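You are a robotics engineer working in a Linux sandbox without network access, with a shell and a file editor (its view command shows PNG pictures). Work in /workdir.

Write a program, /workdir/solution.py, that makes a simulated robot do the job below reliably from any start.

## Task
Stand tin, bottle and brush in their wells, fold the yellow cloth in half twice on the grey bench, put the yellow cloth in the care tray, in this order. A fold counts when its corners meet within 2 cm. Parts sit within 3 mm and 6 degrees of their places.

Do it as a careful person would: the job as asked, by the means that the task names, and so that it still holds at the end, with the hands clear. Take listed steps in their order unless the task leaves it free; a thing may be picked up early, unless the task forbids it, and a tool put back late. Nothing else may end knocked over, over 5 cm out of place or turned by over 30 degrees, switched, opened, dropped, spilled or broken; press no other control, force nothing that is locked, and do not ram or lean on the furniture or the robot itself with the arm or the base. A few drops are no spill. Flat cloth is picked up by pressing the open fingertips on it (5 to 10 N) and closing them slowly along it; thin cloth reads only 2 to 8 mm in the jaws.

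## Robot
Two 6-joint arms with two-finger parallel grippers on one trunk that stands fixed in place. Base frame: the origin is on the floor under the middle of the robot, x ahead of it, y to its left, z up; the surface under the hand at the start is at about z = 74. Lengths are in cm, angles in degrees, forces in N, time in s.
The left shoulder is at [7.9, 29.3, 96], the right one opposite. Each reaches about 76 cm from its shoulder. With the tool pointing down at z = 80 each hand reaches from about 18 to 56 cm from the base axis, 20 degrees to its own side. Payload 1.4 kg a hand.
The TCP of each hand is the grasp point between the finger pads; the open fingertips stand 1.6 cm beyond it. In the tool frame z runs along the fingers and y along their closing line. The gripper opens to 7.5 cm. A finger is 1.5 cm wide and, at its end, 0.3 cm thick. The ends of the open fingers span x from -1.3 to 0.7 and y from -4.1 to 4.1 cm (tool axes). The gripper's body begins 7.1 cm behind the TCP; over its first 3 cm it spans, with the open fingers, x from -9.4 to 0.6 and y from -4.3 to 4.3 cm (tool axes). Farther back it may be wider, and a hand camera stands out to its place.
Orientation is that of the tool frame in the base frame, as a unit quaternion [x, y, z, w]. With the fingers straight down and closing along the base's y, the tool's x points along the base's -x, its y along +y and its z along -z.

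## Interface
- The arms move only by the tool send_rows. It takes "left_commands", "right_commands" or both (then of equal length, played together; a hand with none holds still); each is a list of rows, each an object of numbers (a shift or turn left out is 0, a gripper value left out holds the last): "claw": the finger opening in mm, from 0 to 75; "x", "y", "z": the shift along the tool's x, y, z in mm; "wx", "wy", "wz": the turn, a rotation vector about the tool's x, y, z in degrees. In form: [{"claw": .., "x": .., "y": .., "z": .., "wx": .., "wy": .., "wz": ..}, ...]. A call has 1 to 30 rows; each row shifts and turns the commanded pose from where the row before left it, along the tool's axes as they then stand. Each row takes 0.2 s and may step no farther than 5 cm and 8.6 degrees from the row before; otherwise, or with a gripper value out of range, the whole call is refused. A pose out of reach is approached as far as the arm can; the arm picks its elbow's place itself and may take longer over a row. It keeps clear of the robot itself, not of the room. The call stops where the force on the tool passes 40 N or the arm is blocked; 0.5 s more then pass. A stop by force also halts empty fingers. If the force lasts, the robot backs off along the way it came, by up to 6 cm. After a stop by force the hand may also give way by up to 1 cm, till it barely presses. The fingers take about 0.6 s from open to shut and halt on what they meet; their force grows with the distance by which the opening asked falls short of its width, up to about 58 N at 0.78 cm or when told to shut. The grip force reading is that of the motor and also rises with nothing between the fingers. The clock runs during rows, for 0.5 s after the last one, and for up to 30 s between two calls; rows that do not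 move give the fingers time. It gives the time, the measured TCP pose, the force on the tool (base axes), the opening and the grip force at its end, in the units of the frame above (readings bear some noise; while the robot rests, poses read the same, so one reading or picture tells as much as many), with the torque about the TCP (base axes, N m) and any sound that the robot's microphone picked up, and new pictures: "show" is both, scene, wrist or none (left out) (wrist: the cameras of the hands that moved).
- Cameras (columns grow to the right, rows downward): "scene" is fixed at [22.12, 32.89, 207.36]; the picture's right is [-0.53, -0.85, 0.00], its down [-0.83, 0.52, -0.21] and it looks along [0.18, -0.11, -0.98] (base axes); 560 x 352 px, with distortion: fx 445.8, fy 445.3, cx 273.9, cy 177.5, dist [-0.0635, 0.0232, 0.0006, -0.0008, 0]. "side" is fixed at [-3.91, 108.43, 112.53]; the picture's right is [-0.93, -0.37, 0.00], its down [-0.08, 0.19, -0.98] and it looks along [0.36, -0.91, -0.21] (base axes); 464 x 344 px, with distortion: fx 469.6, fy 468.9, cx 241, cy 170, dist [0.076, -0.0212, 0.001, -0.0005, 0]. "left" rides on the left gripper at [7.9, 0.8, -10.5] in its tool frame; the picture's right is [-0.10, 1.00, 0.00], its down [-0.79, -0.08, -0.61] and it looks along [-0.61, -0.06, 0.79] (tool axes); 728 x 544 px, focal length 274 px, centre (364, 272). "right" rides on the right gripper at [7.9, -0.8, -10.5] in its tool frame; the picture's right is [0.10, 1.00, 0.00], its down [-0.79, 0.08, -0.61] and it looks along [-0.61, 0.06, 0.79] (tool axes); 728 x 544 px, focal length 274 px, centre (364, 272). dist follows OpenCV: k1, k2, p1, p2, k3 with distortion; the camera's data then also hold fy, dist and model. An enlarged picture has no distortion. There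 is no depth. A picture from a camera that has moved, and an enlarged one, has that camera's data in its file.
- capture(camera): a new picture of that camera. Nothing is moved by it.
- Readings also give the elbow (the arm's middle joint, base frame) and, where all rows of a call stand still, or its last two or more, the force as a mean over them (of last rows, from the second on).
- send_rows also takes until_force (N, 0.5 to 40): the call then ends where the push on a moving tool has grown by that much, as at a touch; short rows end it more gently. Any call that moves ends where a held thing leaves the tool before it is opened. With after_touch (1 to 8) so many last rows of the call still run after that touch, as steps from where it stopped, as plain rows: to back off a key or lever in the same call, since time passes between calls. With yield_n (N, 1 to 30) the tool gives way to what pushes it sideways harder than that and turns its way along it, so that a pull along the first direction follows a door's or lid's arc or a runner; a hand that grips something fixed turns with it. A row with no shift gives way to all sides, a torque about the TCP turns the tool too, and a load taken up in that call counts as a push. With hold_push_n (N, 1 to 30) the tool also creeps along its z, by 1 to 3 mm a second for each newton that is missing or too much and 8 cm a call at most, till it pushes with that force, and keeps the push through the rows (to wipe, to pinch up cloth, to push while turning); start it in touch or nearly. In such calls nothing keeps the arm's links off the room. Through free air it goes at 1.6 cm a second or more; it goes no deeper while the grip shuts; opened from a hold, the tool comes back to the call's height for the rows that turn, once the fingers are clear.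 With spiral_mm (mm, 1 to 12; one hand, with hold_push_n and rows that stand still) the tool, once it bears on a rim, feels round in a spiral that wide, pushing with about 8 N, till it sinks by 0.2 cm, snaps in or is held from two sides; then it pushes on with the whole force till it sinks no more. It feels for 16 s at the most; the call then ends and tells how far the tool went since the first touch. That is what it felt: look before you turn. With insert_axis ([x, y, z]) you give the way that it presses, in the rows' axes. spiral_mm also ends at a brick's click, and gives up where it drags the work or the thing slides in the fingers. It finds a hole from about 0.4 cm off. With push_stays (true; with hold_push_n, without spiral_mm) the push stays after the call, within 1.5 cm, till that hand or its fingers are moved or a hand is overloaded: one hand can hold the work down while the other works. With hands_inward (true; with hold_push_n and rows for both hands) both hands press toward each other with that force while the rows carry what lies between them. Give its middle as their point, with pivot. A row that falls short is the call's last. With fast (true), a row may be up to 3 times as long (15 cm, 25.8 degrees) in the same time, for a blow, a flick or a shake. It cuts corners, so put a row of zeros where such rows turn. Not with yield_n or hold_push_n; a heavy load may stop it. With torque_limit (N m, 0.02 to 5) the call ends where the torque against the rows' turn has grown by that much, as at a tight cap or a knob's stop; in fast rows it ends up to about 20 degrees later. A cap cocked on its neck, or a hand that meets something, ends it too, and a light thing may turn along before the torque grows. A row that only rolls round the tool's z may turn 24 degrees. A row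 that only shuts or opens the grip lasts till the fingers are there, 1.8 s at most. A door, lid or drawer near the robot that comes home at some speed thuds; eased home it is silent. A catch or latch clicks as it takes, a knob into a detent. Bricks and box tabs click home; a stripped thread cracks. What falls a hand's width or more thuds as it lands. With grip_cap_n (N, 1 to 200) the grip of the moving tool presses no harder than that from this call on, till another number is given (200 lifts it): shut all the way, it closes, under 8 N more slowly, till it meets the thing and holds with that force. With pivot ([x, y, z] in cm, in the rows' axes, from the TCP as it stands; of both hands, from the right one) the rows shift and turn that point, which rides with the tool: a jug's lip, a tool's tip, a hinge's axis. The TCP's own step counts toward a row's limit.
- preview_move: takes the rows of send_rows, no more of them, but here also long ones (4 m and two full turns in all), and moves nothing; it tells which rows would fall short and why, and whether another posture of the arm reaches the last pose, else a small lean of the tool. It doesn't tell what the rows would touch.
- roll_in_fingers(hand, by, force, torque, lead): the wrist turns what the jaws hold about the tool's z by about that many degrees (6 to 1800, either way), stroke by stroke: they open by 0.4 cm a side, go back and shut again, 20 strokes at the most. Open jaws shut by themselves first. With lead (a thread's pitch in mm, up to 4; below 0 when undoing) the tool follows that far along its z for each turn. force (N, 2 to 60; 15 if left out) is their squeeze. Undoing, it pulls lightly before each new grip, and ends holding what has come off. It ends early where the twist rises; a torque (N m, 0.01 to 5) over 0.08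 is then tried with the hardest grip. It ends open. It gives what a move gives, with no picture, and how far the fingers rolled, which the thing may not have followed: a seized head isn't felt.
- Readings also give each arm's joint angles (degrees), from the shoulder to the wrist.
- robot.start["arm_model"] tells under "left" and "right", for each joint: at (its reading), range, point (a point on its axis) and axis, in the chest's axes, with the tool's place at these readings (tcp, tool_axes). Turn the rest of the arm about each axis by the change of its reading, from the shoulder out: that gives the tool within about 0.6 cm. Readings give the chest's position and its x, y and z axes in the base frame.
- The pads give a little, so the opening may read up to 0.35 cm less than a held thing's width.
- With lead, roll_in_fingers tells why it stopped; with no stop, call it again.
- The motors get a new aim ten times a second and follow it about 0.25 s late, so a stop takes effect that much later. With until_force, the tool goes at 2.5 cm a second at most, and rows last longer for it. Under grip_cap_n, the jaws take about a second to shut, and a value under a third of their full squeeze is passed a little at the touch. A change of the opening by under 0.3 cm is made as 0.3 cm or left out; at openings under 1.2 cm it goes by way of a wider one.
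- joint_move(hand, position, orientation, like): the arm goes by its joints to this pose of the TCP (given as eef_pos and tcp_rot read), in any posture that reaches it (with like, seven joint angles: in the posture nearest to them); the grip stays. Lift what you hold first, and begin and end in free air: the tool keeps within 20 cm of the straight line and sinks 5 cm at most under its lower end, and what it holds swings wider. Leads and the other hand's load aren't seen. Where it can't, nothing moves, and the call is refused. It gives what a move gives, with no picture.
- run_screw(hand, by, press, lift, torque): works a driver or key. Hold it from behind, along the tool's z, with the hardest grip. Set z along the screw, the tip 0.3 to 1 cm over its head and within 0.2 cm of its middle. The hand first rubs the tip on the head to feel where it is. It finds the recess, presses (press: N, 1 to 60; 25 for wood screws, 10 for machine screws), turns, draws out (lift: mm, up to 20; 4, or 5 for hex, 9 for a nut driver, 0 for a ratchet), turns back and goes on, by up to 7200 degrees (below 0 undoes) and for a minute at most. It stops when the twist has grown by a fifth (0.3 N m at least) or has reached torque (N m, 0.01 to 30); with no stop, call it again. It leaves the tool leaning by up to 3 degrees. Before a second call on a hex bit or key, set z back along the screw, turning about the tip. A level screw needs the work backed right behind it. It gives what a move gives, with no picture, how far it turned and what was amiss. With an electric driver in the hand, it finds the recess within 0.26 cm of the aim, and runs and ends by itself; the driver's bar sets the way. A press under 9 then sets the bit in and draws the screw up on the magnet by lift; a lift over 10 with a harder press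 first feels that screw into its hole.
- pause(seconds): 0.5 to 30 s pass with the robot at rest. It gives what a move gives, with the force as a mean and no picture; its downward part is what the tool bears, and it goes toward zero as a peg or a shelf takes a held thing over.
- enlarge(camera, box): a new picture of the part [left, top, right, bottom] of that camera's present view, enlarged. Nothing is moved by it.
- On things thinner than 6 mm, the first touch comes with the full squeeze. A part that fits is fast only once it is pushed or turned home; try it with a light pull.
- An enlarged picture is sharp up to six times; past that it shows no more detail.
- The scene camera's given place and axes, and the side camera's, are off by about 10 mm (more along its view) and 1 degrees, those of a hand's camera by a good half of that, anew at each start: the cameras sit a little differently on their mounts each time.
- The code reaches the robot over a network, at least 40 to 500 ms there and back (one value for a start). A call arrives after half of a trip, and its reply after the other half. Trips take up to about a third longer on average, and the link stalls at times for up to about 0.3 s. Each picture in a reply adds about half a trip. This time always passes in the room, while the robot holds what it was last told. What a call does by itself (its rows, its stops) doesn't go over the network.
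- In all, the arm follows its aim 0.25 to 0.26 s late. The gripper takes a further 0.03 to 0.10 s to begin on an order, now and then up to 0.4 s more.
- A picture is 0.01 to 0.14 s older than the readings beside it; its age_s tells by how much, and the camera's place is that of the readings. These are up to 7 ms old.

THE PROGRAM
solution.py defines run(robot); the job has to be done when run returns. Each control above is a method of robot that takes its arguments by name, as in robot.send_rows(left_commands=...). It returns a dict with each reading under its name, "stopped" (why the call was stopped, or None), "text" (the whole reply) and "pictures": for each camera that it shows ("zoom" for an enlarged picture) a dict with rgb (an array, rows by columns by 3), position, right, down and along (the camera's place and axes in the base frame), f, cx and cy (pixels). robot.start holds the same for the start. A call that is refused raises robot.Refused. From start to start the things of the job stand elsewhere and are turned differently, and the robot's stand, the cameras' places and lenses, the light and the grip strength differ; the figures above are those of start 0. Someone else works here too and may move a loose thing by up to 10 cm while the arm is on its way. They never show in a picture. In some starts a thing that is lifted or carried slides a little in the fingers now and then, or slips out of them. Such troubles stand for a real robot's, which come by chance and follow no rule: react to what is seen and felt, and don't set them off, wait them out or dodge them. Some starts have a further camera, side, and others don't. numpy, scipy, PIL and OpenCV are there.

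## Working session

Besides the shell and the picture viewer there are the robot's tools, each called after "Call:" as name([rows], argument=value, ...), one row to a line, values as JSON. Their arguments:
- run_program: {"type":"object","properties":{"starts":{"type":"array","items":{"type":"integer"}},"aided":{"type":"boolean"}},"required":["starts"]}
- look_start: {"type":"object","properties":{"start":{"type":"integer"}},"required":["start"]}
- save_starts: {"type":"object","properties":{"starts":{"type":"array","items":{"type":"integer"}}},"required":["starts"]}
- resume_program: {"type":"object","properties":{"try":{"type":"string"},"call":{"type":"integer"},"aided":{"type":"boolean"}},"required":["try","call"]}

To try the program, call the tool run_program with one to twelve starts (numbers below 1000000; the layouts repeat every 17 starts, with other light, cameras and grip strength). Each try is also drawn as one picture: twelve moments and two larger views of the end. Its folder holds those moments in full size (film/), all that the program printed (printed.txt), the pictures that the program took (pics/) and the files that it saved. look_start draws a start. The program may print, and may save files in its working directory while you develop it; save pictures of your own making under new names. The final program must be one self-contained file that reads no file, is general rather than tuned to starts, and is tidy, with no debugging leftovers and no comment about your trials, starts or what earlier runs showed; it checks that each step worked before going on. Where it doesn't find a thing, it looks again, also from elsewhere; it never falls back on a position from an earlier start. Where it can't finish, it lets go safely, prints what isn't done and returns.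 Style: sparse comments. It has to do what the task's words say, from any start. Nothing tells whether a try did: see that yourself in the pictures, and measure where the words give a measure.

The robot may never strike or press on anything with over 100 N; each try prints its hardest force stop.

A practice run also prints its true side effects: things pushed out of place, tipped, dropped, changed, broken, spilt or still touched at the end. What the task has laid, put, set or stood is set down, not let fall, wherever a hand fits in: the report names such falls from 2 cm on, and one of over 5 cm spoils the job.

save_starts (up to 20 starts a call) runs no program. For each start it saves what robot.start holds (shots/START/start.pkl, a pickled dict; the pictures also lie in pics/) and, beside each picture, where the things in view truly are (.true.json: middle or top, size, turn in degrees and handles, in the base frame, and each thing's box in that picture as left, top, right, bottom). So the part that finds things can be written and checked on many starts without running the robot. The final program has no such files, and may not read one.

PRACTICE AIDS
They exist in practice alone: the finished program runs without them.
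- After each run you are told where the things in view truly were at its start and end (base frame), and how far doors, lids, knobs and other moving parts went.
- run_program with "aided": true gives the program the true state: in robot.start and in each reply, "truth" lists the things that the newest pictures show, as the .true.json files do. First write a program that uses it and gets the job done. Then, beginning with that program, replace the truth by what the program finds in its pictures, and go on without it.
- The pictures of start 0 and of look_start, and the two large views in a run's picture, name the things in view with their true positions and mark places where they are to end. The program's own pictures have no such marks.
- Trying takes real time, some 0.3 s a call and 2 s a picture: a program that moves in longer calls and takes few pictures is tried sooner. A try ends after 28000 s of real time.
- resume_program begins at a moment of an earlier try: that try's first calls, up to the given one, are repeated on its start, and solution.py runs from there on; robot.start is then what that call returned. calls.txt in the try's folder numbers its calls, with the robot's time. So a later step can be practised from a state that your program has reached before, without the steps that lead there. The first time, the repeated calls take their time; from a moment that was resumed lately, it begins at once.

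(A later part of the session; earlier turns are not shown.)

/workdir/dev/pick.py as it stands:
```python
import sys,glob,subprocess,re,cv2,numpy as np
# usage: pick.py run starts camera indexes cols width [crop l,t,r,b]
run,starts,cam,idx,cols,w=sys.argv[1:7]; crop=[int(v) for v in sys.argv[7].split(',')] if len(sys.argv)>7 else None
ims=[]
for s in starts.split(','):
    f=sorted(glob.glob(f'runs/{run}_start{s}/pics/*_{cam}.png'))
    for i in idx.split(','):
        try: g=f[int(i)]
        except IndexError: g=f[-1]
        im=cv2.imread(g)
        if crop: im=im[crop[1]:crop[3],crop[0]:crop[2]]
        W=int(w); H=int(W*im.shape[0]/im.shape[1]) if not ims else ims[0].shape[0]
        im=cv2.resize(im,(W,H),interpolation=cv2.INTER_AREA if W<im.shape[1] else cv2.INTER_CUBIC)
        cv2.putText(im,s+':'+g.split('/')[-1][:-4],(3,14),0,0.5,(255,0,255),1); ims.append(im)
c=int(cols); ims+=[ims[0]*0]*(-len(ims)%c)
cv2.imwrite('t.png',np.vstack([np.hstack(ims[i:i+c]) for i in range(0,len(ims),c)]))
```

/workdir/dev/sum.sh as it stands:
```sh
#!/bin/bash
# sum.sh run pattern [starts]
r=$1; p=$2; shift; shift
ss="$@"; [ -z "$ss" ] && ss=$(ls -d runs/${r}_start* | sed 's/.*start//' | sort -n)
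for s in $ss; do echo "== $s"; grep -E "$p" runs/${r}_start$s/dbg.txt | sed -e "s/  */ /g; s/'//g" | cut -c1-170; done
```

```bash
cd /workdir && dev/sum.sh 013 '^(V|GATHER|GAPS|UNF|lifted|SLID)' | cut -c1-150; cat shots/0/pics/*scene*.true.json 2>/dev/null | head -c 3000; ls shots/0 shots/0/pics
```

```text
== 0
V {push: 3, W1: 4.5, W2: 5.5, inset: 4.0, force: 6, slow: False, taut: 0.2, roll: 0, wipe: 3.0, four: {depth: 2.6, gap: 0.7, rise: 0.6, follow: 1}}
SLID wanted [-2.18 -8.07] [ 2.04 -8.83] got [-2.5 -7.9 2.3 -8.2] sides [30.2 30.2 30.3 30.3]
GATHER1 4.5 [ 1.7 4. -0.7 -2.2] hands [0.27 1.02] w 0.19 0.19
lifted 0.19 0.19
GAPS1 [-5.6 0.6 0.1 0.1 -3.6 6.9 0.1 0.1]
GATHER2 5.5 [ 1.8 -1.98 -3.54 2.61] hand -0.06 w 0.89
lifted 0.84
GAPS_fold2 [-6.9 -7.1 0.1 -7.1 2.6 0.1 6.8 2.8 0.1 7.1 1.8 0.6] max 17.0
GAPS_tray [-7. -5.6 0.2 -7.3 -4.1 0.1 7.8 5.3 0.7 6.5 4.4 1.2] max 17.7
== 1
V {push: 5, W1: 6.0, W2: 5.5, inset: 4.0, force: 6, slow: False, taut: 0.2, roll: 0, wipe: 3.0, four: {depth: 3.4, gap: 0.7, rise: 0.6, follow: 1}}
SLID wanted [-5.45 -3.9 ] [-4.88 -4.31] got [-4.51 -3.99 -4.01 -4.09] sides [30.4 30.32 30.3 30.31]
GATHER1 6.0 [ 3.6 4.5 0.84 -2.97] hands [0.42 0.74] w 0.22 0.18
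lifted 0.22 0.18
GAPS1 [-2. -0.19 0.1 0.1 -3.1 -0.09 0.1 0.1 ]
GATHER2 5.5 [ 0.84 -2.18 -2.39 2.38] hand 0.15 w 0.29
lifted 0.29
GAPS_fold2 [-1.1 -1. 0.1 -1. 0.4 0.1 2.5 1.3 0.1 -0.4 -0.8 0.6] max 4.3
GAPS_tray [-1.1 -0.9 0.9 -0.9 -0. 0.7 2.4 1.2 0.7 -0.5 -0.3 1.4] max 3.9
== 2
V {push: 3, W1: 7.4, W2: 5.5, inset: 4.0, force: 6, slow: False, taut: 0.2, roll: 25, wipe: 3.0, four: {depth: 2.6, gap: 0.7, rise: 0.6, follow: 1}}
SLID wanted [-10.12 -5.68] [-8.5 -6.14] got [-8.44 -5.59 -6.54 -5.57] sides [30.4 30.31 30.4 30.31]
GATHER1 7.4 [ 5.64 3.84 -2.99 -3.39] hands [0.65 0.42] w 0.29 0.25
lifted 0.29 0.25
GAPS1 [-2.42 1.67 0.1 0.2 -1.21 1.19 0.1 0.3 ]
GATHER2 5.5 [ 1.83 -1.7 -1.7 2.02] hand -0.10 w 0.86
lifted 0.85
GAPS_fold2 [-7.5 -8.2 0.1 -1.1 6.3 0.1 5. -0.2 0.1 3.6 2.1 0.3] max 15.9
GAPS_tray [-4.2 -6.9 0.7 -6.6 -1.1 0.1 6.1 2.2 0.7 4.7 5.9 0.9] max 15.7
== 3
V {push: 5, W1: 4.5, W2: 7.4, inset: 4.0, force: 6, slow: False, taut: 0.2, roll: 25, wipe: 3.0, four: {depth: 3.4, gap: 0.7, rise: 0.6, follow: 1}}
SLID wanted [-5.79 -4.17] [-6.99 -4.6 ] got [-4.11 -3.69 -5.31 -3.68] sides [30.42 30.24 30.41 30.34]
UNFINISHED corner 2 right
== 4
V {push: 3, W1: 6.0, W2: 7.4, inset: 4.0, force: 6, slow: False, taut: 0.2, roll: 0, wipe: 3.0, four: {depth: 2.6, gap: 0.7, rise: 0.6, follow: 1}}
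SLID wanted [-3.92 -8.09] [-3.77 -8.49] got [-3.24 -7.37 -3.44 -7.38] sides [30.1 30.3 30.4 30.2]
GATHER1 6.0 [ 3.1 5.11 -0.58 -2.78] hands [0.05 1.22] w 0.22 0.18
lifted 0.22 0.18
GAPS1 [-1.53 1.17 0.1 0.1 -1.25 6.67 0.1 0.1 ]
UNFINISHED corner 2 left
== 5
V {push: 5, W1: 7.4, W2: 7.4, inset: 4.0, force: 6, slow: False, taut: 0.2, roll: 0, wipe: 3.0, four: {depth: 3.4, gap: 0.7, rise: 0.6, follow: 1}}
SLID wanted [-6.51 -0.06] [-5.74 -0.48] got [-5.1 -0.49 -4.4 -0.59] sides [30.4 30.31 30.4 30.31]
GATHER1 7.4 [ 3.71 3.91 -4.21 -3.02] hands [0.57 0.37] w 0.29 0.29
lifted 0.29 0.29
GAPS1 [-0.4 1.1 0.1 0.2 0.4 1. 0.1 0.3]
GATHER2 7.4 [ 3.1 -2.3 -2.5 3.39] hand 0.00 w 0.29
lifted 0.29
GAPS_fold2 [-0.3 -1.2 0.5 -1.5 -0.2 0.1 1.5 1.1 0.1 0.3 0.4 0.3] max 3.4
GAPS_tray [-0.7 -0.4 1.1 -0.5 -1.2 0.7 1.2 0.6 0.7 -0.1 1.1 1.1] max 2.6
== 6
V {push: 3, W1: 4.5, W2: 5.5, inset: 4.0, force: 6, slow: False, taut: 0.2, roll: 25, wipe: 3.0, four: {depth: 2.6, gap: 0.7, rise: 0.6, follow: 1}}
SLID wanted [-7.43 -0.18] [-13.12 -1.25] got [ -4.7 1.21 -11.8 0.11] sides [30.31 30.23 30.41 30.33]
GATHER1 4.5 [ 2.64 3.43 -1.36 -1.26] hands [0.01 0.78] w 0.17 0.2
lifted 0.17 0.2
UNFINISHED reach2 left [30.76 31.6 75.8 ]
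== 7
V {push: 5, W1: 6.0, W2: 5.5, inset: 4.0, force: 6, slow: False, taut: 0.2, roll: 25, wipe: 3.0, four: {depth: 3.4, gap: 0.7, rise: 0.6, follow: 1}}
UNFINISHED it found no way there; nothing moved
== 8
V {push: 3, W1: 7.4, W2: 5.5, inset: 4.0, force: 6, slow: False, taut: 0.2, roll: 0, wipe: 3.0, four: {depth: 2.6, gap: 0.7, rise: 0.6, follow: 1}}
SLID wanted [-1.59 -2.89] [-3.06 -3.33] got [-0.99 -2.21 -2.48 -2.42] sides [30.31 30.33 30.41 30.34]
GATHER1 7.4 [ 3.81 4.92 -3.91 -2.71] hands [0.49 0.98] w 0.27 0.26
lifted 0.27 0.26
GAPS1 [-3.91 1.88 0.1 0.1 0.39 2. 0.2 0.1 ]
GATHER2 5.5 [ 1.8 -2. -2.1 2.6] hand 0.15 w 0.66
lifted 0.59
GAPS_fold2 [-1.3 -2.9 0.1 -0.7 1.1 0.1 1.3 2. 0.1 0.7 -0.3 0.1] max 5.5
GAPS_tray [-1.5 -2.7 2.7 -0.9 0.6 0.7 1.2 1.6 0.7 1.3 0.6 0.7] max 5.4
== 9
V {push: 5, W1: 4.5, W2: 7.4, inset: 4.0, force: 6, slow: True, taut: 0.2, roll: 0, wipe: 3.0, four: {depth: 3.4, gap: 0.7, rise: 0.6, follow: 1}}
SLID wanted [-10.19 -0.06] [-5.72 -0.88] got [-7.59 -0.36 -3.68 -0.78] sides [30.39 30.25 30.39 30.25]
GATHER1 4.5 [ 1.9 2.2 -1.61 -1.81] hands [0.31 0.08] w 0.19 0.25
lifted 0.19 0.25
GAPS1 [-0.21 0.4 0.1 0.3 -0.71 0.29 0.1 0.3 ]
GATHER2 7.4 [ 5.17 -2.81 -4.1 5.28] hand -0.17 w 0.3
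lifted 0.3
GAPS_fold2 [ 1.9 0.6 0.1 -2.1 -0.6 0.1 -0.9 -0.3 0.1 1.1 0.3 0.5] max 4.1
GAPS_tray [ 1.4 0.1 0.7 -1.8 -0.8 0.7 -0. -0.2 0.7 0.4 1. 1.1] max 3.5
== 10
V {push: 3, W1: 6.0, W2: 7.4, inset: 4.0, force: 6, slow: True, taut: 0.2, roll: 25, wipe: 3.0, four: {depth: 2.6, gap: 0.7, rise: 0.6, follow: 1}}
SLID wanted [-10.18 -8.26] [ -1.24 -10.37] got [-8.95 -7.95 -0.46 -9.6 ] sides [30.26 30.23 30.36 30.23]
GATHER1 6.0 [ 1.62 3.82 -0.73 -2.23] hands [0.29 0.59] w 0.19 0.34
lifted 0.19 0.19
UNFINISHED reach2 left [30.48 26.64 75.8 ]
== 11
V {push: 5, W1: 7.4, W2: 7.4, inset: 4.0, force: 6, slow: True, taut: 0.2, roll: 25, wipe: 3.0, four: {depth: 3.4, gap: 0.7, rise: 0.6, follow: 1}}
SLID wanted [-9.02 -1.09] [-8.99 -1.49] got [-7.33 -1.23 -7.53 -1.23] sides [30.42 30.24 30.41 30.34]
GATHER1 7.4 [ 4.04 4.33 -3.08 -3.29] hands [0.61 0.52] w 0.37 0.24
lifted 0.26 0.24
GAPS1 [-1.87 1.24 0.1 0.1 -0.68 0.92 0.1 0.3 ]
GATHER2 7.4 [ 3.02 -2.98 -2.98 3. ] hand -0.06 w 0.29
lifted 0.29
GAPS_fold2 [ 0.8 -0.4 0.1 -4.5 -1.6 0.1 1.2 1.1 0.1 2.5 0.9 0.1] max 7.4
GAPS_tray [ 0.9 0.4 0.9 -4.3 -2.6 0.7 1.2 0.5 0.7 2.2 1.7 0.8] max 7.5
{"time_s": 0.0, "things": [{"name": "green wax tin", "centre": [28.4, 0.7, 75.2], "size": [5.6, 5.6, 2.4], "yaw": -108.0, "tilt": 0, "foot_top_z": [74.0, 76.4], "box": [340, 197, 359, 216]}, {"name": "wooden polishing brush", "centre": [29.3, -17.4, 75.4], "size": [3.2, 9.0, 2.8], "yaw": 47.0, "tilt": 0, "foot_top_z": [74.0, 76.8], "box": [389, 157, 404, 188]}, {"name": "leather cream bottle", "centre": [30.2, -25.4, 77.4], "size": [3.2, 3.2, 6.8], "yaw": -87.0, "tilt": 0, "foot_top_z": [74.0, 80.8], "box": [409, 149, 425, 163]}, {"name": "yellow cloth", "centre": [41.6, 27.6, 74.1], "corners": [[53.9, 10.4, 74.1], [58.4, 40.3, 74.1], [28.5, 45.5, 74.1],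 [23.9, 15.6, 74.1]], "top_z": 74.2, "own_corners": [[28.5, 45.5, 74.1], [23.9, 15.6, 74.1], [53.9, 10.4, 74.1], [58.4, 40.3, 74.1]], "lies_open": 1.0, "box": [184, 156, 298, 289]}, {"name": "grey bench", "top": [63.8, 0.3, 74.0], "size": [118.0, 81.5], "yaw": -90.0}, {"name": "care tray", "top": [47.5, -7.0, 74.6], "size": [20.0, 19.4], "yaw": -90.0}, {"name": "wooden care tray", "centre": [47.5, -14.2, 75.2], "size": [36.0, 21.0, 2.4], "yaw": -90.0, "tilt": 0, "foot_top_z": [74.0, 76.4], "box": [287, 74, 409, 188]}]}shots/0:
pics
start.pkl

shots/0/pics:
000_left.json
000_left.png
000_left.true.json
000_right.json
000_right.png
000_right.true.json
000_scene.json
000_scene.png
000_scene.true.json
000_side.json
000_side.png
000_side.true.json
```

```bash
cd /workdir && ls runs/013_start9 runs/013_start9/pics | head -80 | tr '\n' ' '; python dev/pick.py 013 9,10 zoom 2,3,4,5,7,8,9,10 4 400
```

```text
runs/013_start9: calls.txt dbg.txt film film.png pics printed.txt solution.py  runs/013_start9/pics: 000_left.json 000_left.png 000_right.json 000_right.png 000_scene.json 000_scene.png 000_side.json 000_side.png 001_scene.json 001_scene.png 007_right.json 007_right.png 010_right.json 010_right.png 014_right.json 014_right.png 017_right.json 017_right.png 021_right.json 021_right.png 025_right.json 025_right.png 031_left.json 031_left.png 034_left.json 034_left.png 038_left.json 038_left.png 042_left.json 042_left.png 045_left.json 045_left.png 049_left.json 049_left.png 053_zoom.json 053_zoom.png 068_left.json 068_left.png 068_right.json 068_right.png 071_zoom.json 071_zoom.png 076_left.json 076_left.png 077_right.json 077_right.png 086_left.json 086_left.png 086_right.json 086_right.png 089_left.json 089_left.png 089_right.json 089_right.png 091_zoom.json 091_zoom.png 093_zoom.json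 093_zoom.png 097_left.json 097_left.png 097_right.json 097_right.png 098_left.json 098_left.png 098_right.json 098_right.png 100_zoom.json 100_zoom.png 106_zoom.json 106_zoom.png 
```

View /workdir/t.png

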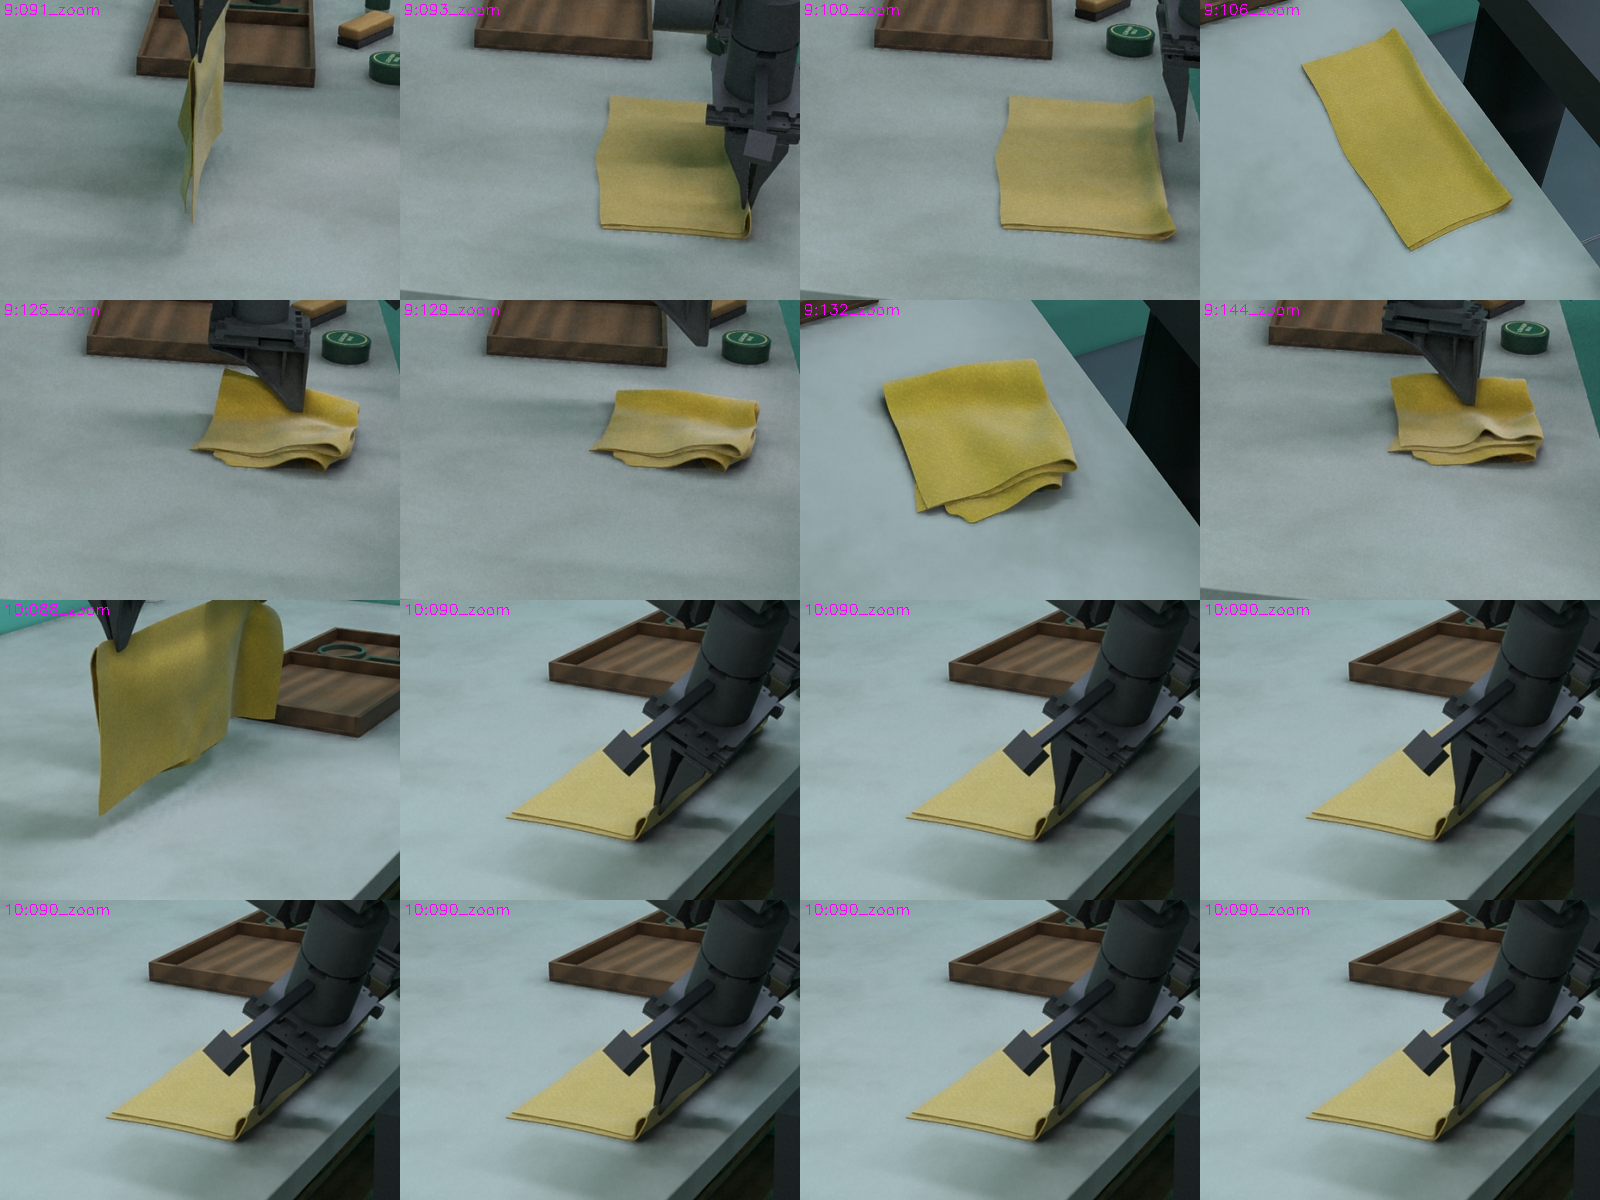

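```bash
cd /workdir && for s in 5 9 11; do ls runs/013_start$s/pics/*.png | sed 's/.*\///; s/.png//' | tail -22 | tr '\n' ' '; echo; done; python dev/pick.py 013 5,9,11 left -6,-5,-4,-3,-2 5 380 100,130,628,544; cp t.png t2.png; python dev/pick.py 013 5,9,11 zoom -9,-8,-7,-6,-5 5 380; python - <<'E'
import cv2,numpy as np
a=cv2.imread('/workdir/t2.png');b=cv2.imread('/workdir/t.png');cv2.imwrite('/workdir/t.png',np.vstack([a,b]))
E
```

```text
106_zoom 110_left 119_left 122_left 123_zoom 126_zoom 129_left 130_left 131_zoom 135_zoom 139_right 143_right 144_right 145_right 146_zoom 147_right 149_zoom 150_right 151_right 152_right 153_zoom 157_zoom 
110_left 117_left 119_left 121_left 123_zoom 125_zoom 126_left 127_left 129_zoom 132_zoom 137_right 140_right 141_right 142_right 144_zoom 145_right 146_zoom 147_right 149_right 150_right 151_zoom 154_zoom 
104_zoom 108_left 115_left 118_left 119_zoom 122_zoom 124_left 125_left 126_zoom 130_zoom 134_right 139_right 140_right 141_right 142_zoom 143_right 145_zoom 146_right 147_right 148_right 149_zoom 153_zoom 
```

View /workdir/t.png

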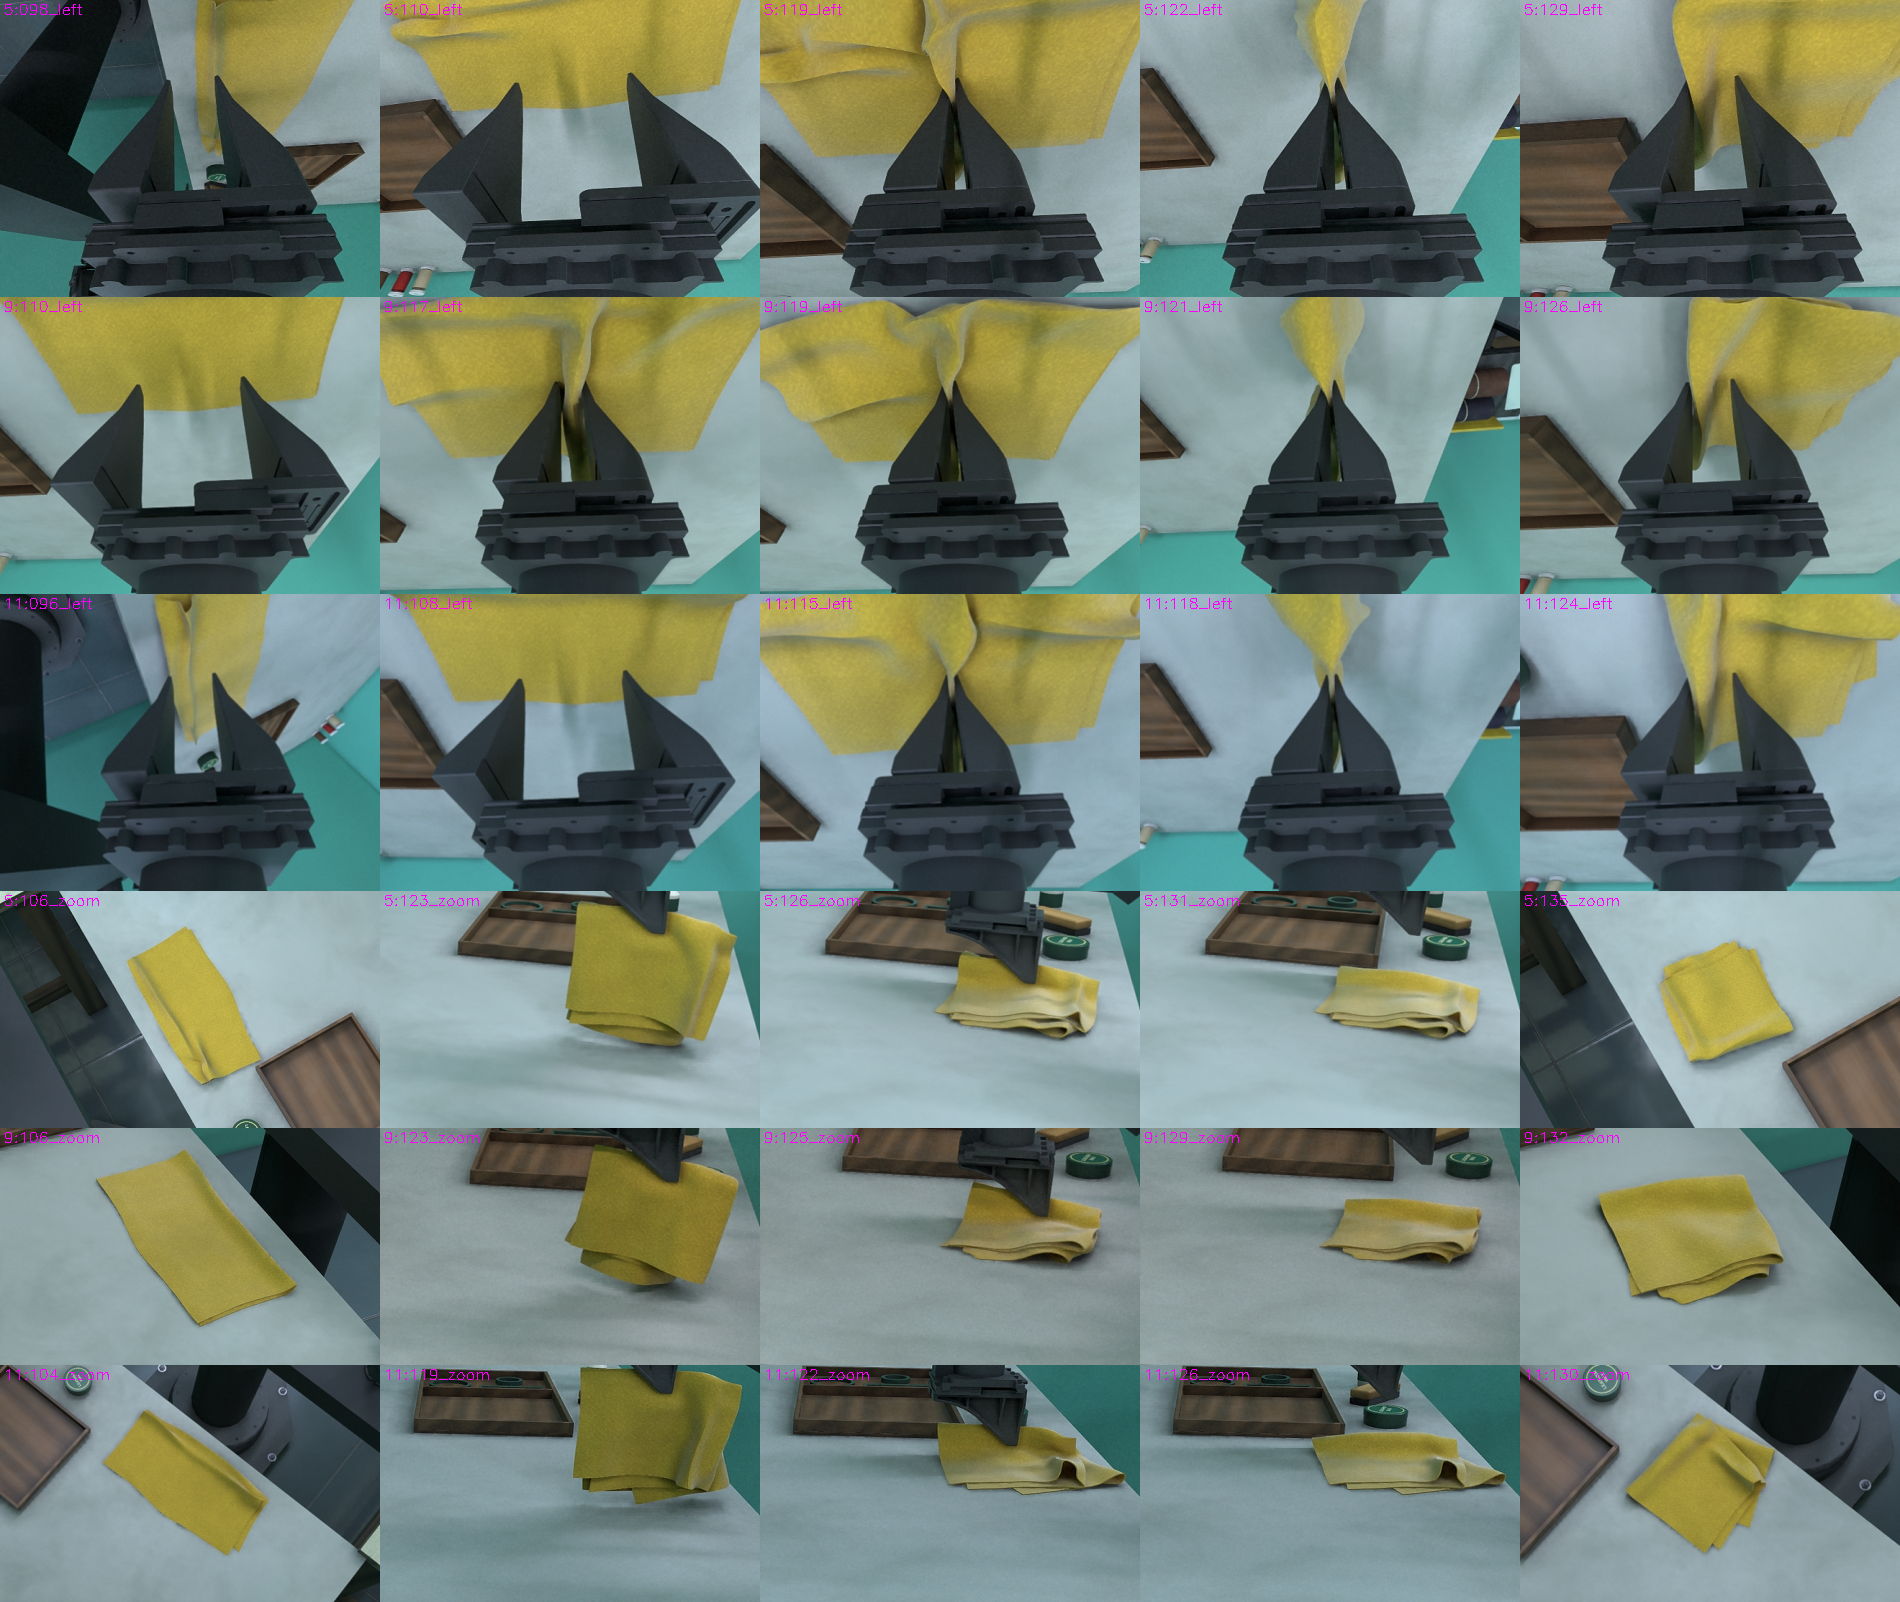

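```bash
cd /workdir && dev/sum.sh 012 '^(GAPS|UNF|TAKE)' | sed 's/depth: /d/; s/gap: [0-9.]*, //; s/rise: /r/; s/follow: /f/; s/inset: /i/' | cut -c1-110; cat dev/x5.py; for s in 0 3 4 6 10; do ls runs/012_start$s/pics/*zoom.png | sed 's/.*\///; s/_zoom.png//' | tr '\n' ' '; echo; done; python dev/pick.py 012 0,3,4,6 zoom 1,2,3,6,7,8 6 320
```

```text
== 0
TAKE left 0 {d3.0, r0.12, f0, i2.5} w 0.0
TAKE left 1 {d3.0, r0.12, f0, i2.5} w 0.26
TAKE right 0 {d3.0, r0.12, f0, i2.5} w 0.19
GAPS1 [-0.02 0.4 0.5 -1.25 -0.87 1.7 ] lower moved [2.95 0.55]
TAKE left 0 {d3.4, r0.4, f1} w 0.26
GAPS_fold2 [-0.09 -0.3 0.7 -1.44 0.84 0.9 -2.07 1.62 1.2 ] max 2.8
TAKE left 0 {d3.5, r0.6, f1} w 0.31
GAPS_moved [-0.09 -0.3 0.7 -1.44 0.97 0.9 -2.08 2.06 1.1 ] max 3.1
TAKE right 0 {d3.5, r0.6, f1} w 0.29
GAPS_tray [-0.2 -0.1 1.5 -1.17 1.69 1.3 -1.6 2.58 1.5 ] max 3.1
== 1
TAKE left 0 {d3.4, r0.12, f0, i4.0} w 0.18
TAKE right 0 {d3.4, r0.12, f0, i4.0} w 0.21
UNFINISHED far corner
== 2
TAKE left 0 {d3.0, r0.12, f0, i5.5} w 0.05
TAKE left 1 {d3.0, r0.12, f0, i5.5} w 0.13
TAKE right 0 {d3.0, r0.12, f0, i5.5} w 3.4
UNFINISHED far corner
== 3
TAKE left 0 {d3.4, r0.12, f0, i2.5} w 0.22
TAKE right 0 {d3.4, r0.12, f0, i2.5} w 0.28
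GAPS1 [ 0.17 0.51 1.8 -1.08 -0.46 1.6 ] lower moved [1.25 0.45]
TAKE left 0 {centre: 1, d3.7, r0, f0, force: 6} w 0.28
GAPS_fold2 [ 0.8 0.08 0.8 -2.67 5.87 0.2 1.21 1.02 0.1 ] max 6.8
TAKE left 0 {d4.5, r0.6, f1} w 0.59
GAPS_moved [ 0.46 0.39 1.5 -3.41 5.54 0.1 1.21 0.88 0.1 ] max 6.3
TAKE right 0 {d4.5, r0.6, f1} w 0.73
GAPS_tray [ 0.36 1.3 2.9 -3.66 4.38 0.7 1.06 0.22 0.7 ] max 5.6
== 4
TAKE left 0 {d3.0, r0.12, f0, i4.0} w 0.18
TAKE right 0 {d3.0, r0.12, f0, i4.0} w 0.2
GAPS1 [-0.72 1.13 1.8 -2.67 -0.47 1.8 ] lower moved [0.44 0.26]
TAKE left 0 {d3.4, r0.4, f1} w 0.2
GAPS_fold2 [ 1.29 1.79 2.9 -3.87 5.66 0.9 4.62 16.83 0.1 ] max 17.5
TAKE left 0 {d3.5, r0.6, f1} w 0.23
GAPS_moved [ 1.97 1.93 3. -3.79 6.15 1.1 5.71 16.7 0.1 ] max 17.9
TAKE right 0 {d3.5, r0.6, f1} w 0.23
GAPS_tray [ 4.59 0.21 2.9 -2.61 4.69 1.3 5.74 14.99 0.7 ] max 16.5
== 5
TAKE left 0 {d3.4, r0.12, f0, i5.5} w 0.22
== 6
TAKE left 0 {d3.0, r0.12, f0, i2.5} w 0.14
TAKE right 0 {d3.0, r0.12, f0, i2.5} w 0.17
GAPS1 [-0.91 2.26 2.8 0.08 0.5 0.2 ] lower moved [0.15 0.15]
TAKE left 0 {d3.4, r0.3, f1} w 0.27
GAPS_fold2 [0.13 1.7 1.2 2.71 0.45 1.8 0.46 3.29 4.1 ] max 5.2
TAKE left 0 {d3.5, r0.6, f1} w 0.31
GAPS_moved [0.13 1.78 1.2 2.52 0.66 1.8 0.86 3.01 3.5 ] max 4.7
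TAKE right 0 {d3.5, r0.6, f1} w 0.44
GAPS_tray [0.14 1.87 1.8 2.13 1.41 4.1 2.07 3.3 3.2 ] max 4.8
== 7
TAKE left 0 {d3.4, r0.12, f0, i4.0} w 0.22
TAKE right 0 {d3.4, r0.12, f0, i4.0} w 3.8
UNFINISHED far corner
== 8
TAKE left 0 {d3.0, r0.12, f0, i5.5} w 0.0
TAKE left 1 {d3.0, r0.12, f0, i5.5} w 0.17
== 9
TAKE left 0 {d3.4, r0.12, f0, i2.5} w 0.17
TAKE right 0 {d3.4, r0.12, f0, i2.5} w 0.23
UNFINISHED far corner
== 10
TAKE left 0 {d3.0, r0.12, f0, i4.0} w 0.18
TAKE right 0 {d3.0, r0.12, f0, i4.0} w 0.26
GAPS1 [-1.65 0.7 1.3 -0.77 -0.45 1.2 ] lower moved [1.3 0.34]
TAKE left 0 {d3.4, r0.3, f1} w 0.26
GAPS_fold2 [ 0.62 0.51 0.1 -1.62 -2.4 0.1 -1.78 0.92 2.3 ] max 4.0
TAKE left 0 {d3.5, r0.6, f1} w 0.29
GAPS_moved [ 0.59 0.73 0.1 -1.13 -1.15 0.7 -2.02 1.7 1.7 ] max 3.3
TAKE right 0 {d3.5, r0.6, f1} w 0.27
GAPS_tray [ 0.77 0.69 0.7 -1.04 -0.29 1.2 -2.11 2.62 2. ] max 3.5
== 11
TAKE left 0 {d3.4, r0.12, f0, i5.5} w 0.18
TAKE right 0 {d3.4, r0.12, f0, i5.5} w 0.2
UNFINISHED far corner
def run(robot):
    k = layout(robot); rig = setup(robot)
    one = dict(depth=(3.0, 3.4)[k % 2], gap=0.7, rise=0.12, follow=0, inset=(2.5, 4.0, 5.5)[k % 3])
    two = [dict(depth=3.4, gap=0.6, rise=0.4, follow=1), dict(depth=4.2, gap=0.6, rise=0.4, follow=1), dict(depth=3.4, gap=0.6, rise=0.3, follow=1),
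           dict(centre=1, depth=3.7, gap=3.7, rise=0, follow=0, force=(6, 10, 14)[k // 4 % 3])][k % 4]
    four = dict(depth=(3.5, 4.5)[k % 2], gap=0.7, rise=0.6, follow=1)
    V = dict(one=one, two=two, H=(12, 8, 5)[k // 4 % 3], four=four)
    LOG('V', V)
    try:
        m = fold1(rig, V)
        m, inw, e = fold2(rig, V, m)
        carry(rig, V, m, inw, e)
    except Unfinished as why:
        LOG('UNFINISHED', why)
051 093 097 104 109 122 125 127 133 136 151 158 162 174 177 181 184 
052 084 088 094 100 114 116 119 124 128 143 148 152 164 167 171 174 
053 085 089 096 102 114 116 119 125 128 141 147 150 164 166 171 174 
052 083 087 094 100 113 115 118 121 125 138 144 147 158 161 165 169 
052 082 087 093 099 113 115 118 124 127 141 147 150 165 168 172 176 
```

View /workdir/t.png

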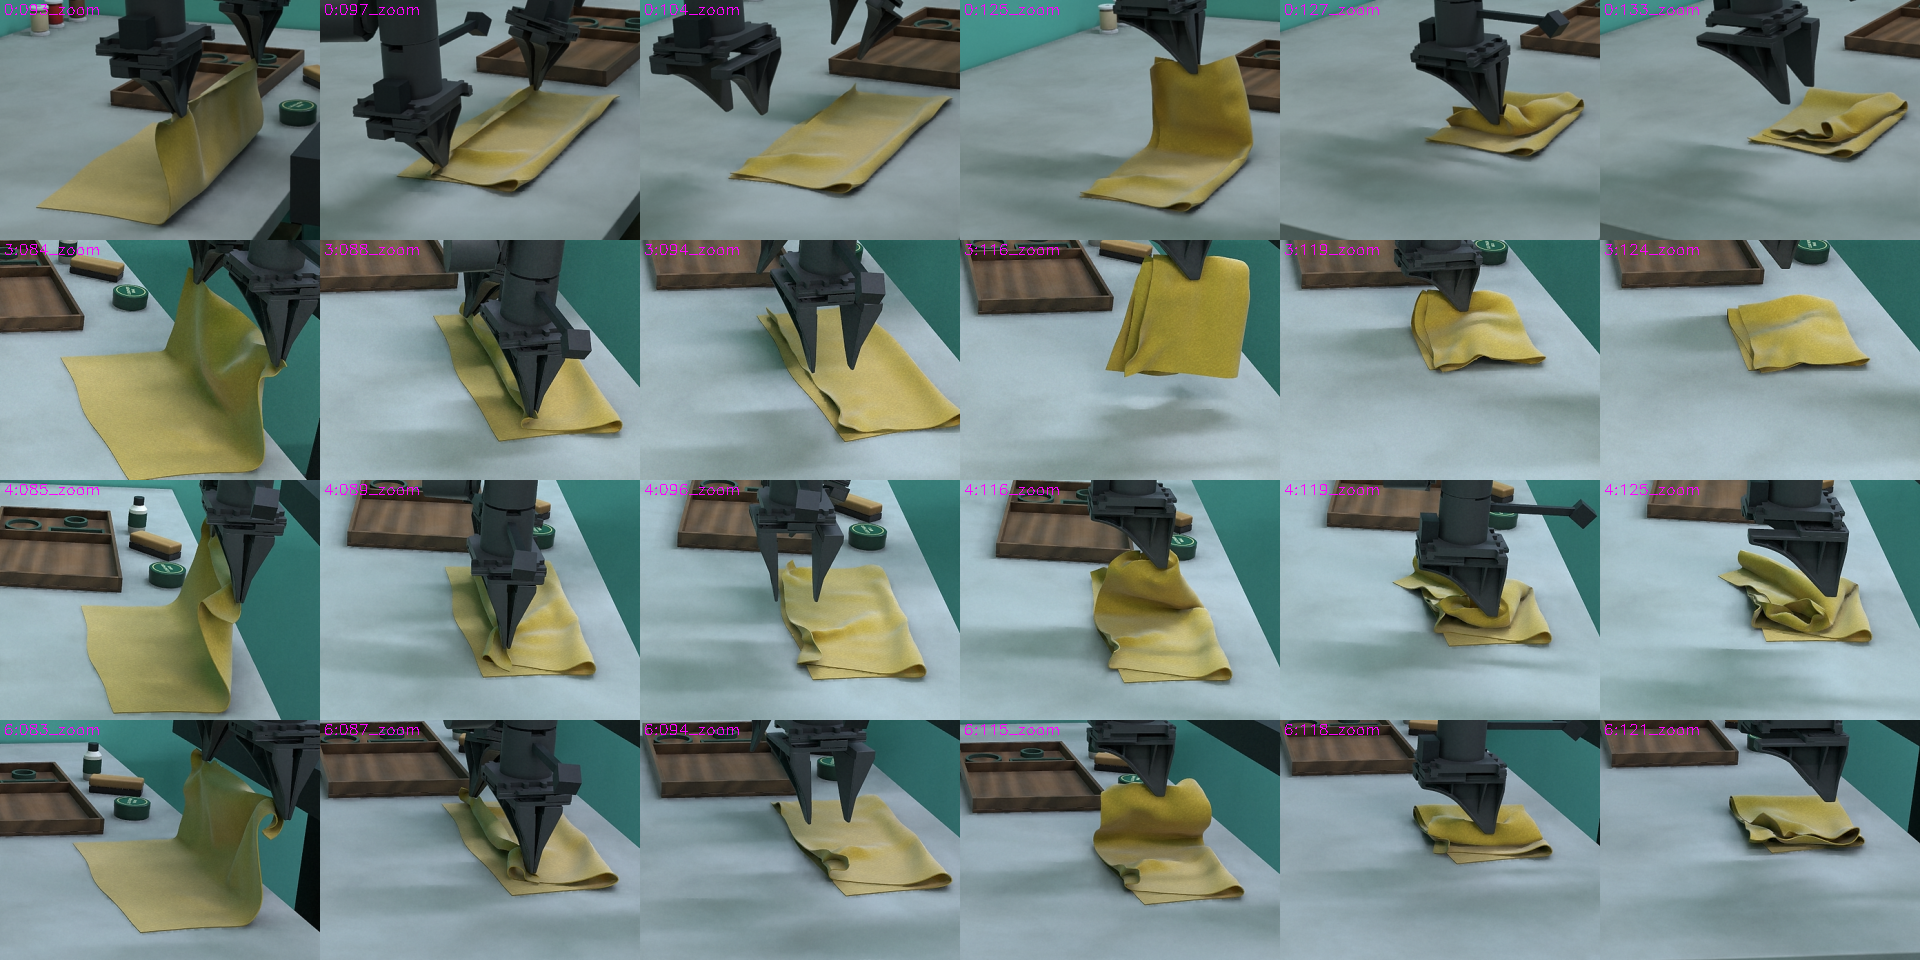

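```bash
cd /workdir && for s in 0 1 4 9 10 11; do echo "== $s"; grep -B3 -A3 -m1 "tips down" runs/013_start$s/dbg.txt | grep -v "^seen" | sed -e "s/  */ /g; s/'//g; s/left_commands/L/; s/right_commands/R/; s/real=[0-9.]*//" | cut -c1-250; done
```

```text
== 0
 #64 send_rows t=70.7  {R: 3} r p=[42.23, 9.4, 76.33] F=[1.0, 1.4, -0.5] T=[0.05, -0.02, 0.02] w=4.46 g=0 
 #65 send_rows t=72.0  {L: 4, R: 4} l p=[41.02, 32.79, 75.64] F=[-0.9, 1.4, 6.2] T=[0.01, -0.09, 0.01] w=4.46 g=0 r p=[42.27, 9.49, 75.59] F=[-0.1, 0.0, 1.3] T=[-0.05, 0.06, 0.0] w=4.46 g=0 
 #66 send_rows t=73.6  {L: 5, R: 5, hold_push_n: 6} l p=[41.05, 32.8, 75.62] F=[-1.5, -0.6, 5.5] T=[0.0, -0.02, 0.0] w=4.46 g=0 r p=[42.34, 9.95, 75.44] F=[-5.0, -5.2, 5.3] T=[-0.01, 0.07, 0.04] w=4.46 g=0 
tips down left z 74.34 rise -0.01 off -0.10 [-1.5 -0.6 5.5]
tips down right z 74.78 rise 0.06 off 0.28 [-5. -5.2 5.3]
 #67 send_rows t=78.5  {L: 13, R: 13, hold_push_n: 6, show: wrist} l p=[41.4, 32.82, 75.57] F=[0.0, 0.7, 8.1] T=[0.0, 0.07, 0.0] w=0.19 g=58 r p=[43.09, 11.34, 75.28] F=[-4.5, -4.8, 7.7] T=[0.02, 0.0, 0.02] w=0.19 g=57 
GATHER1 4.5 [ 1.7 4. -0.7 -2.2] hands [0.27 1.02] w 0.19 0.19
== 1
 #71 send_rows t=83.3  {L: 3, R: 3} l p=[48.45, 23.06, 76.94] F=[2.6, -0.6, -0.8] T=[0.04, 0.02, 0.02] w=5.97 g=0 r p=[48.37, -0.33, 76.93] F=[-3.2, -1.6, 1.5] T=[0.04, 0.03, -0.02] w=6.04 g=0 
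 #72 send_rows t=84.8  {L: 4, R: 4} l p=[48.46, 23.03, 75.83] F=[-0.3, 1.2, 5.0] T=[0.06, -0.05, 0.08] w=5.95 g=0 r p=[48.59, -0.1, 76.18] F=[-0.1, 0.3, 0.8] T=[-0.03, 0.07, -0.03] w=6.04 g=0 
 #73 send_rows t=86.4  {L: 5, R: 5, hold_push_n: 6} l p=[48.59, 22.88, 75.78] F=[-1.3, 0.6, 5.3] T=[0.05, -0.05, 0.03] w=5.95 g=0 r p=[48.52, 0.01, 75.77] F=[-3.9, -1.9, 6.1] T=[-0.03, 0.14, 0.03] w=6.04 g=0 
tips down left z 74.23 rise 0.03 off 0.12 [-1.3 0.6 5.3]
tips down right z 74.42 rise 0.11 off 0.12 [-3.9 -1.9 6.1]
 #74 send_rows t=90.9  {L: 17, R: 17, hold_push_n: 6, show: wrist} l p=[48.88, 22.72, 75.75] F=[-1.9, 0.1, 9.4] T=[0.05, 0.08, -0.01] w=0.22 g=51 r p=[49.1, 0.91, 75.65] F=[-6.7, -2.8, 6.8] T=[0.03, -0.02, 0.07] w=0.18 g=51 
GATHER1 6.0 [ 3.6 4.5 0.84 -2.97] hands [0.42 0.74] w 0.22 0.18
== 4
 #67 send_rows t=89.2  {L: 3, R: 3} l p=[49.03, 23.94, 76.76] F=[-3.9, 0.3, 1.3] T=[0.02, -0.03, 0.02] w=6.02 g=0 r p=[49.13, 1.08, 76.98] F=[-5.0, -3.4, -0.3] T=[0.02, -0.06, -0.04] w=5.99 g=0 
 #68 send_rows t=90.8  {L: 4, R: 4} l p=[49.0, 23.9, 75.64] F=[-1.2, -0.1, 4.4] T=[0.02, -0.08, -0.02] w=6.02 g=0 r p=[49.61, 1.26, 76.67] F=[-0.2, -0.4, 1.6] T=[0.02, 0.02, -0.07] w=5.99 g=0 
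 #69 send_rows t=92.5  {L: 5, R: 5, hold_push_n: 6} l p=[48.98, 23.86, 75.63] F=[-0.1, 0.5, 5.7] T=[0.01, -0.09, 0.02] w=6.02 g=0 r p=[49.46, 1.46, 76.07] F=[-3.3, -2.5, 3.2] T=[-0.03, 0.16, 0.04] w=5.99 g=0 
tips down left z 74.24 rise 0.01 off -0.15 [-0.1 0.5 5.7]
tips down right z 74.43 rise 0.09 off 0.30 [-3.3 -2.5 3.2]
 #70 send_rows t=99.7  {L: 17, R: 17, hold_push_n: 6, show: wrist} l p=[49.17, 23.73, 75.6] F=[-3.6, 0.5, 6.9] T=[0.03, -0.05, -0.03] w=0.22 g=52 r p=[50.32, 2.78, 76.03] F=[-5.4, -3.6, 7.5] T=[-0.05, -0.03, 0.03] w=0.18 g=52 
GATHER1 6.0 [ 3.1 5.11 -0.58 -2.78] hands [0.05 1.22] w 0.22 0.18
== 9
 #67 send_rows t=93.6  {R: 3} r p=[40.07, 2.07, 77.1] F=[-0.2, 0.5, 0.0] T=[0.07, 0.03, 0.01] w=4.50 g=0 
 #68 send_rows t=95.2  {L: 4, R: 4} l p=[41.43, 24.77, 75.8] F=[-1.5, 0.4, 4.4] T=[0.06, -0.05, 0.01] w=4.50 g=0 r p=[39.78, 2.23, 75.87] F=[-0.6, 0.9, 4.4] T=[-0.04, 0.0, 0.0] w=4.50 g=0 
 #69 send_rows t=97.0  {L: 5, R: 5, hold_push_n: 6} l p=[41.54, 24.73, 75.74] F=[-0.4, 1.1, 7.0] T=[0.03, -0.01, -0.01] w=4.50 g=0 r p=[39.81, 2.32, 75.82] F=[-1.6, -1.4, 5.5] T=[-0.03, -0.01, 0.02] w=4.50 g=0 
tips down left z 74.08 rise -0.01 off -0.09 [-0.4 1.1 7. ]
tips down right z 74.31 rise -0.01 off -0.21 [-1.6 -1.4 5.5]
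 #70 send_rows t=105.6  {L: 13, R: 13, hold_push_n: 6, show: wrist} l p=[41.92, 24.66, 75.75] F=[-0.3, 1.4, 7.1] T=[-0.04, -0.01, 0.03] w=0.19 g=57 r p=[40.1, 2.74, 75.79] F=[-0.8, -1.6, 7.1] T=[-0.02, -0.01, 0.01] w=0.25 g=7 
GATHER1 4.5 [ 1.9 2.2 -1.61 -1.81] hands [0.31 0.08] w 0.19 0.25
== 10
 #66 send_rows t=84.3  {R: 3} r p=[42.3, 7.77, 78.09] F=[-4.1, -3.5, 0.2] T=[0.0, -0.05, -0.03] w=6.00 g=0 
 #67 send_rows t=85.8  {L: 4, R: 4} l p=[44.12, 28.25, 75.88] F=[-0.1, 0.7, 2.4] T=[-0.01, -0.03, -0.02] w=5.97 g=0 r p=[42.65, 7.95, 77.16] F=[0.2, 0.9, 1.0] T=[-0.02, 0.04, 0.01] w=6.00 g=0 
 #68 send_rows t=87.5  {L: 5, R: 5, hold_push_n: 6} l p=[44.2, 28.15, 75.81] F=[-1.9, -0.8, 6.6] T=[0.04, -0.02, 0.0] w=5.97 g=0 r p=[42.58, 8.04, 76.6] F=[-3.7, -5.6, 5.5] T=[-0.03, 0.2, 0.0] w=6.00 g=0 
tips down left z 73.95 rise -0.04 off -0.28 [-1.9 -0.8 6.6]
tips down right z 74.27 rise 0.07 off 0.23 [-3.7 -5.6 5.5]
 #69 send_rows t=96.7  {L: 17, R: 17, hold_push_n: 6, show: wrist} l p=[44.74, 28.08, 75.8] F=[-2.8, 0.4, 7.4] T=[0.01, 0.09, 0.02] w=0.19 g=59 r p=[42.93, 8.7, 76.52] F=[-4.3, -4.1, 6.9] T=[-0.06, 0.09, 0.01] w=0.34 g=6 
GATHER1 6.0 [ 1.62 3.82 -0.73 -2.23] hands [0.29 0.59] w 0.19 0.34
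== 11
 #67 send_rows t=84.9  {L: 3, R: 3} l p=[47.71, 23.93, 76.73] F=[-0.1, -0.1, -1.3] T=[0.01, -0.02, 0.02] w=7.37 g=0 r p=[49.46, -0.05, 77.12] F=[-6.8, -2.8, 0.2] T=[0.09, -0.01, -0.02] w=7.39 g=0 
 #68 send_rows t=86.5  {L: 4, R: 4} l p=[47.99, 23.91, 75.73] F=[0.0, -0.1, 3.5] T=[0.07, -0.06, 0.02] w=7.37 g=0 r p=[49.06, 0.06, 75.71] F=[-0.4, 0.0, 1.4] T=[0.01, 0.0, 0.04] w=7.39 g=0 
 #69 send_rows t=88.2  {L: 5, R: 5, hold_push_n: 6} l p=[48.09, 23.81, 75.67] F=[-0.8, 0.4, 5.6] T=[0.07, -0.06, 0.0] w=7.37 g=0 r p=[49.12, 0.29, 75.45] F=[-3.4, -2.5, 4.4] T=[-0.06, 0.11, 0.06] w=7.39 g=0 
tips down left z 74.23 rise 0.08 off 0.24 [-0.8 0.4 5.6]
tips down right z 74.30 rise 0.02 off 0.18 [-3.4 -2.5 4.4]
 #70 send_rows t=98.1  {L: 21, R: 21, hold_push_n: 6, show: wrist} l p=[48.45, 23.72, 75.65] F=[-1.4, 0.5, 8.1] T=[0.09, 0.0, -0.03] w=0.37 g=7 r p=[49.4, 1.53, 75.36] F=[-4.6, -4.0, 8.5] T=[0.01, 0.01, 0.0] w=0.24 g=59 
GATHER1 7.4 [ 4.04 4.33 -3.08 -3.29] hands [0.61 0.52] w 0.37 0.24
```

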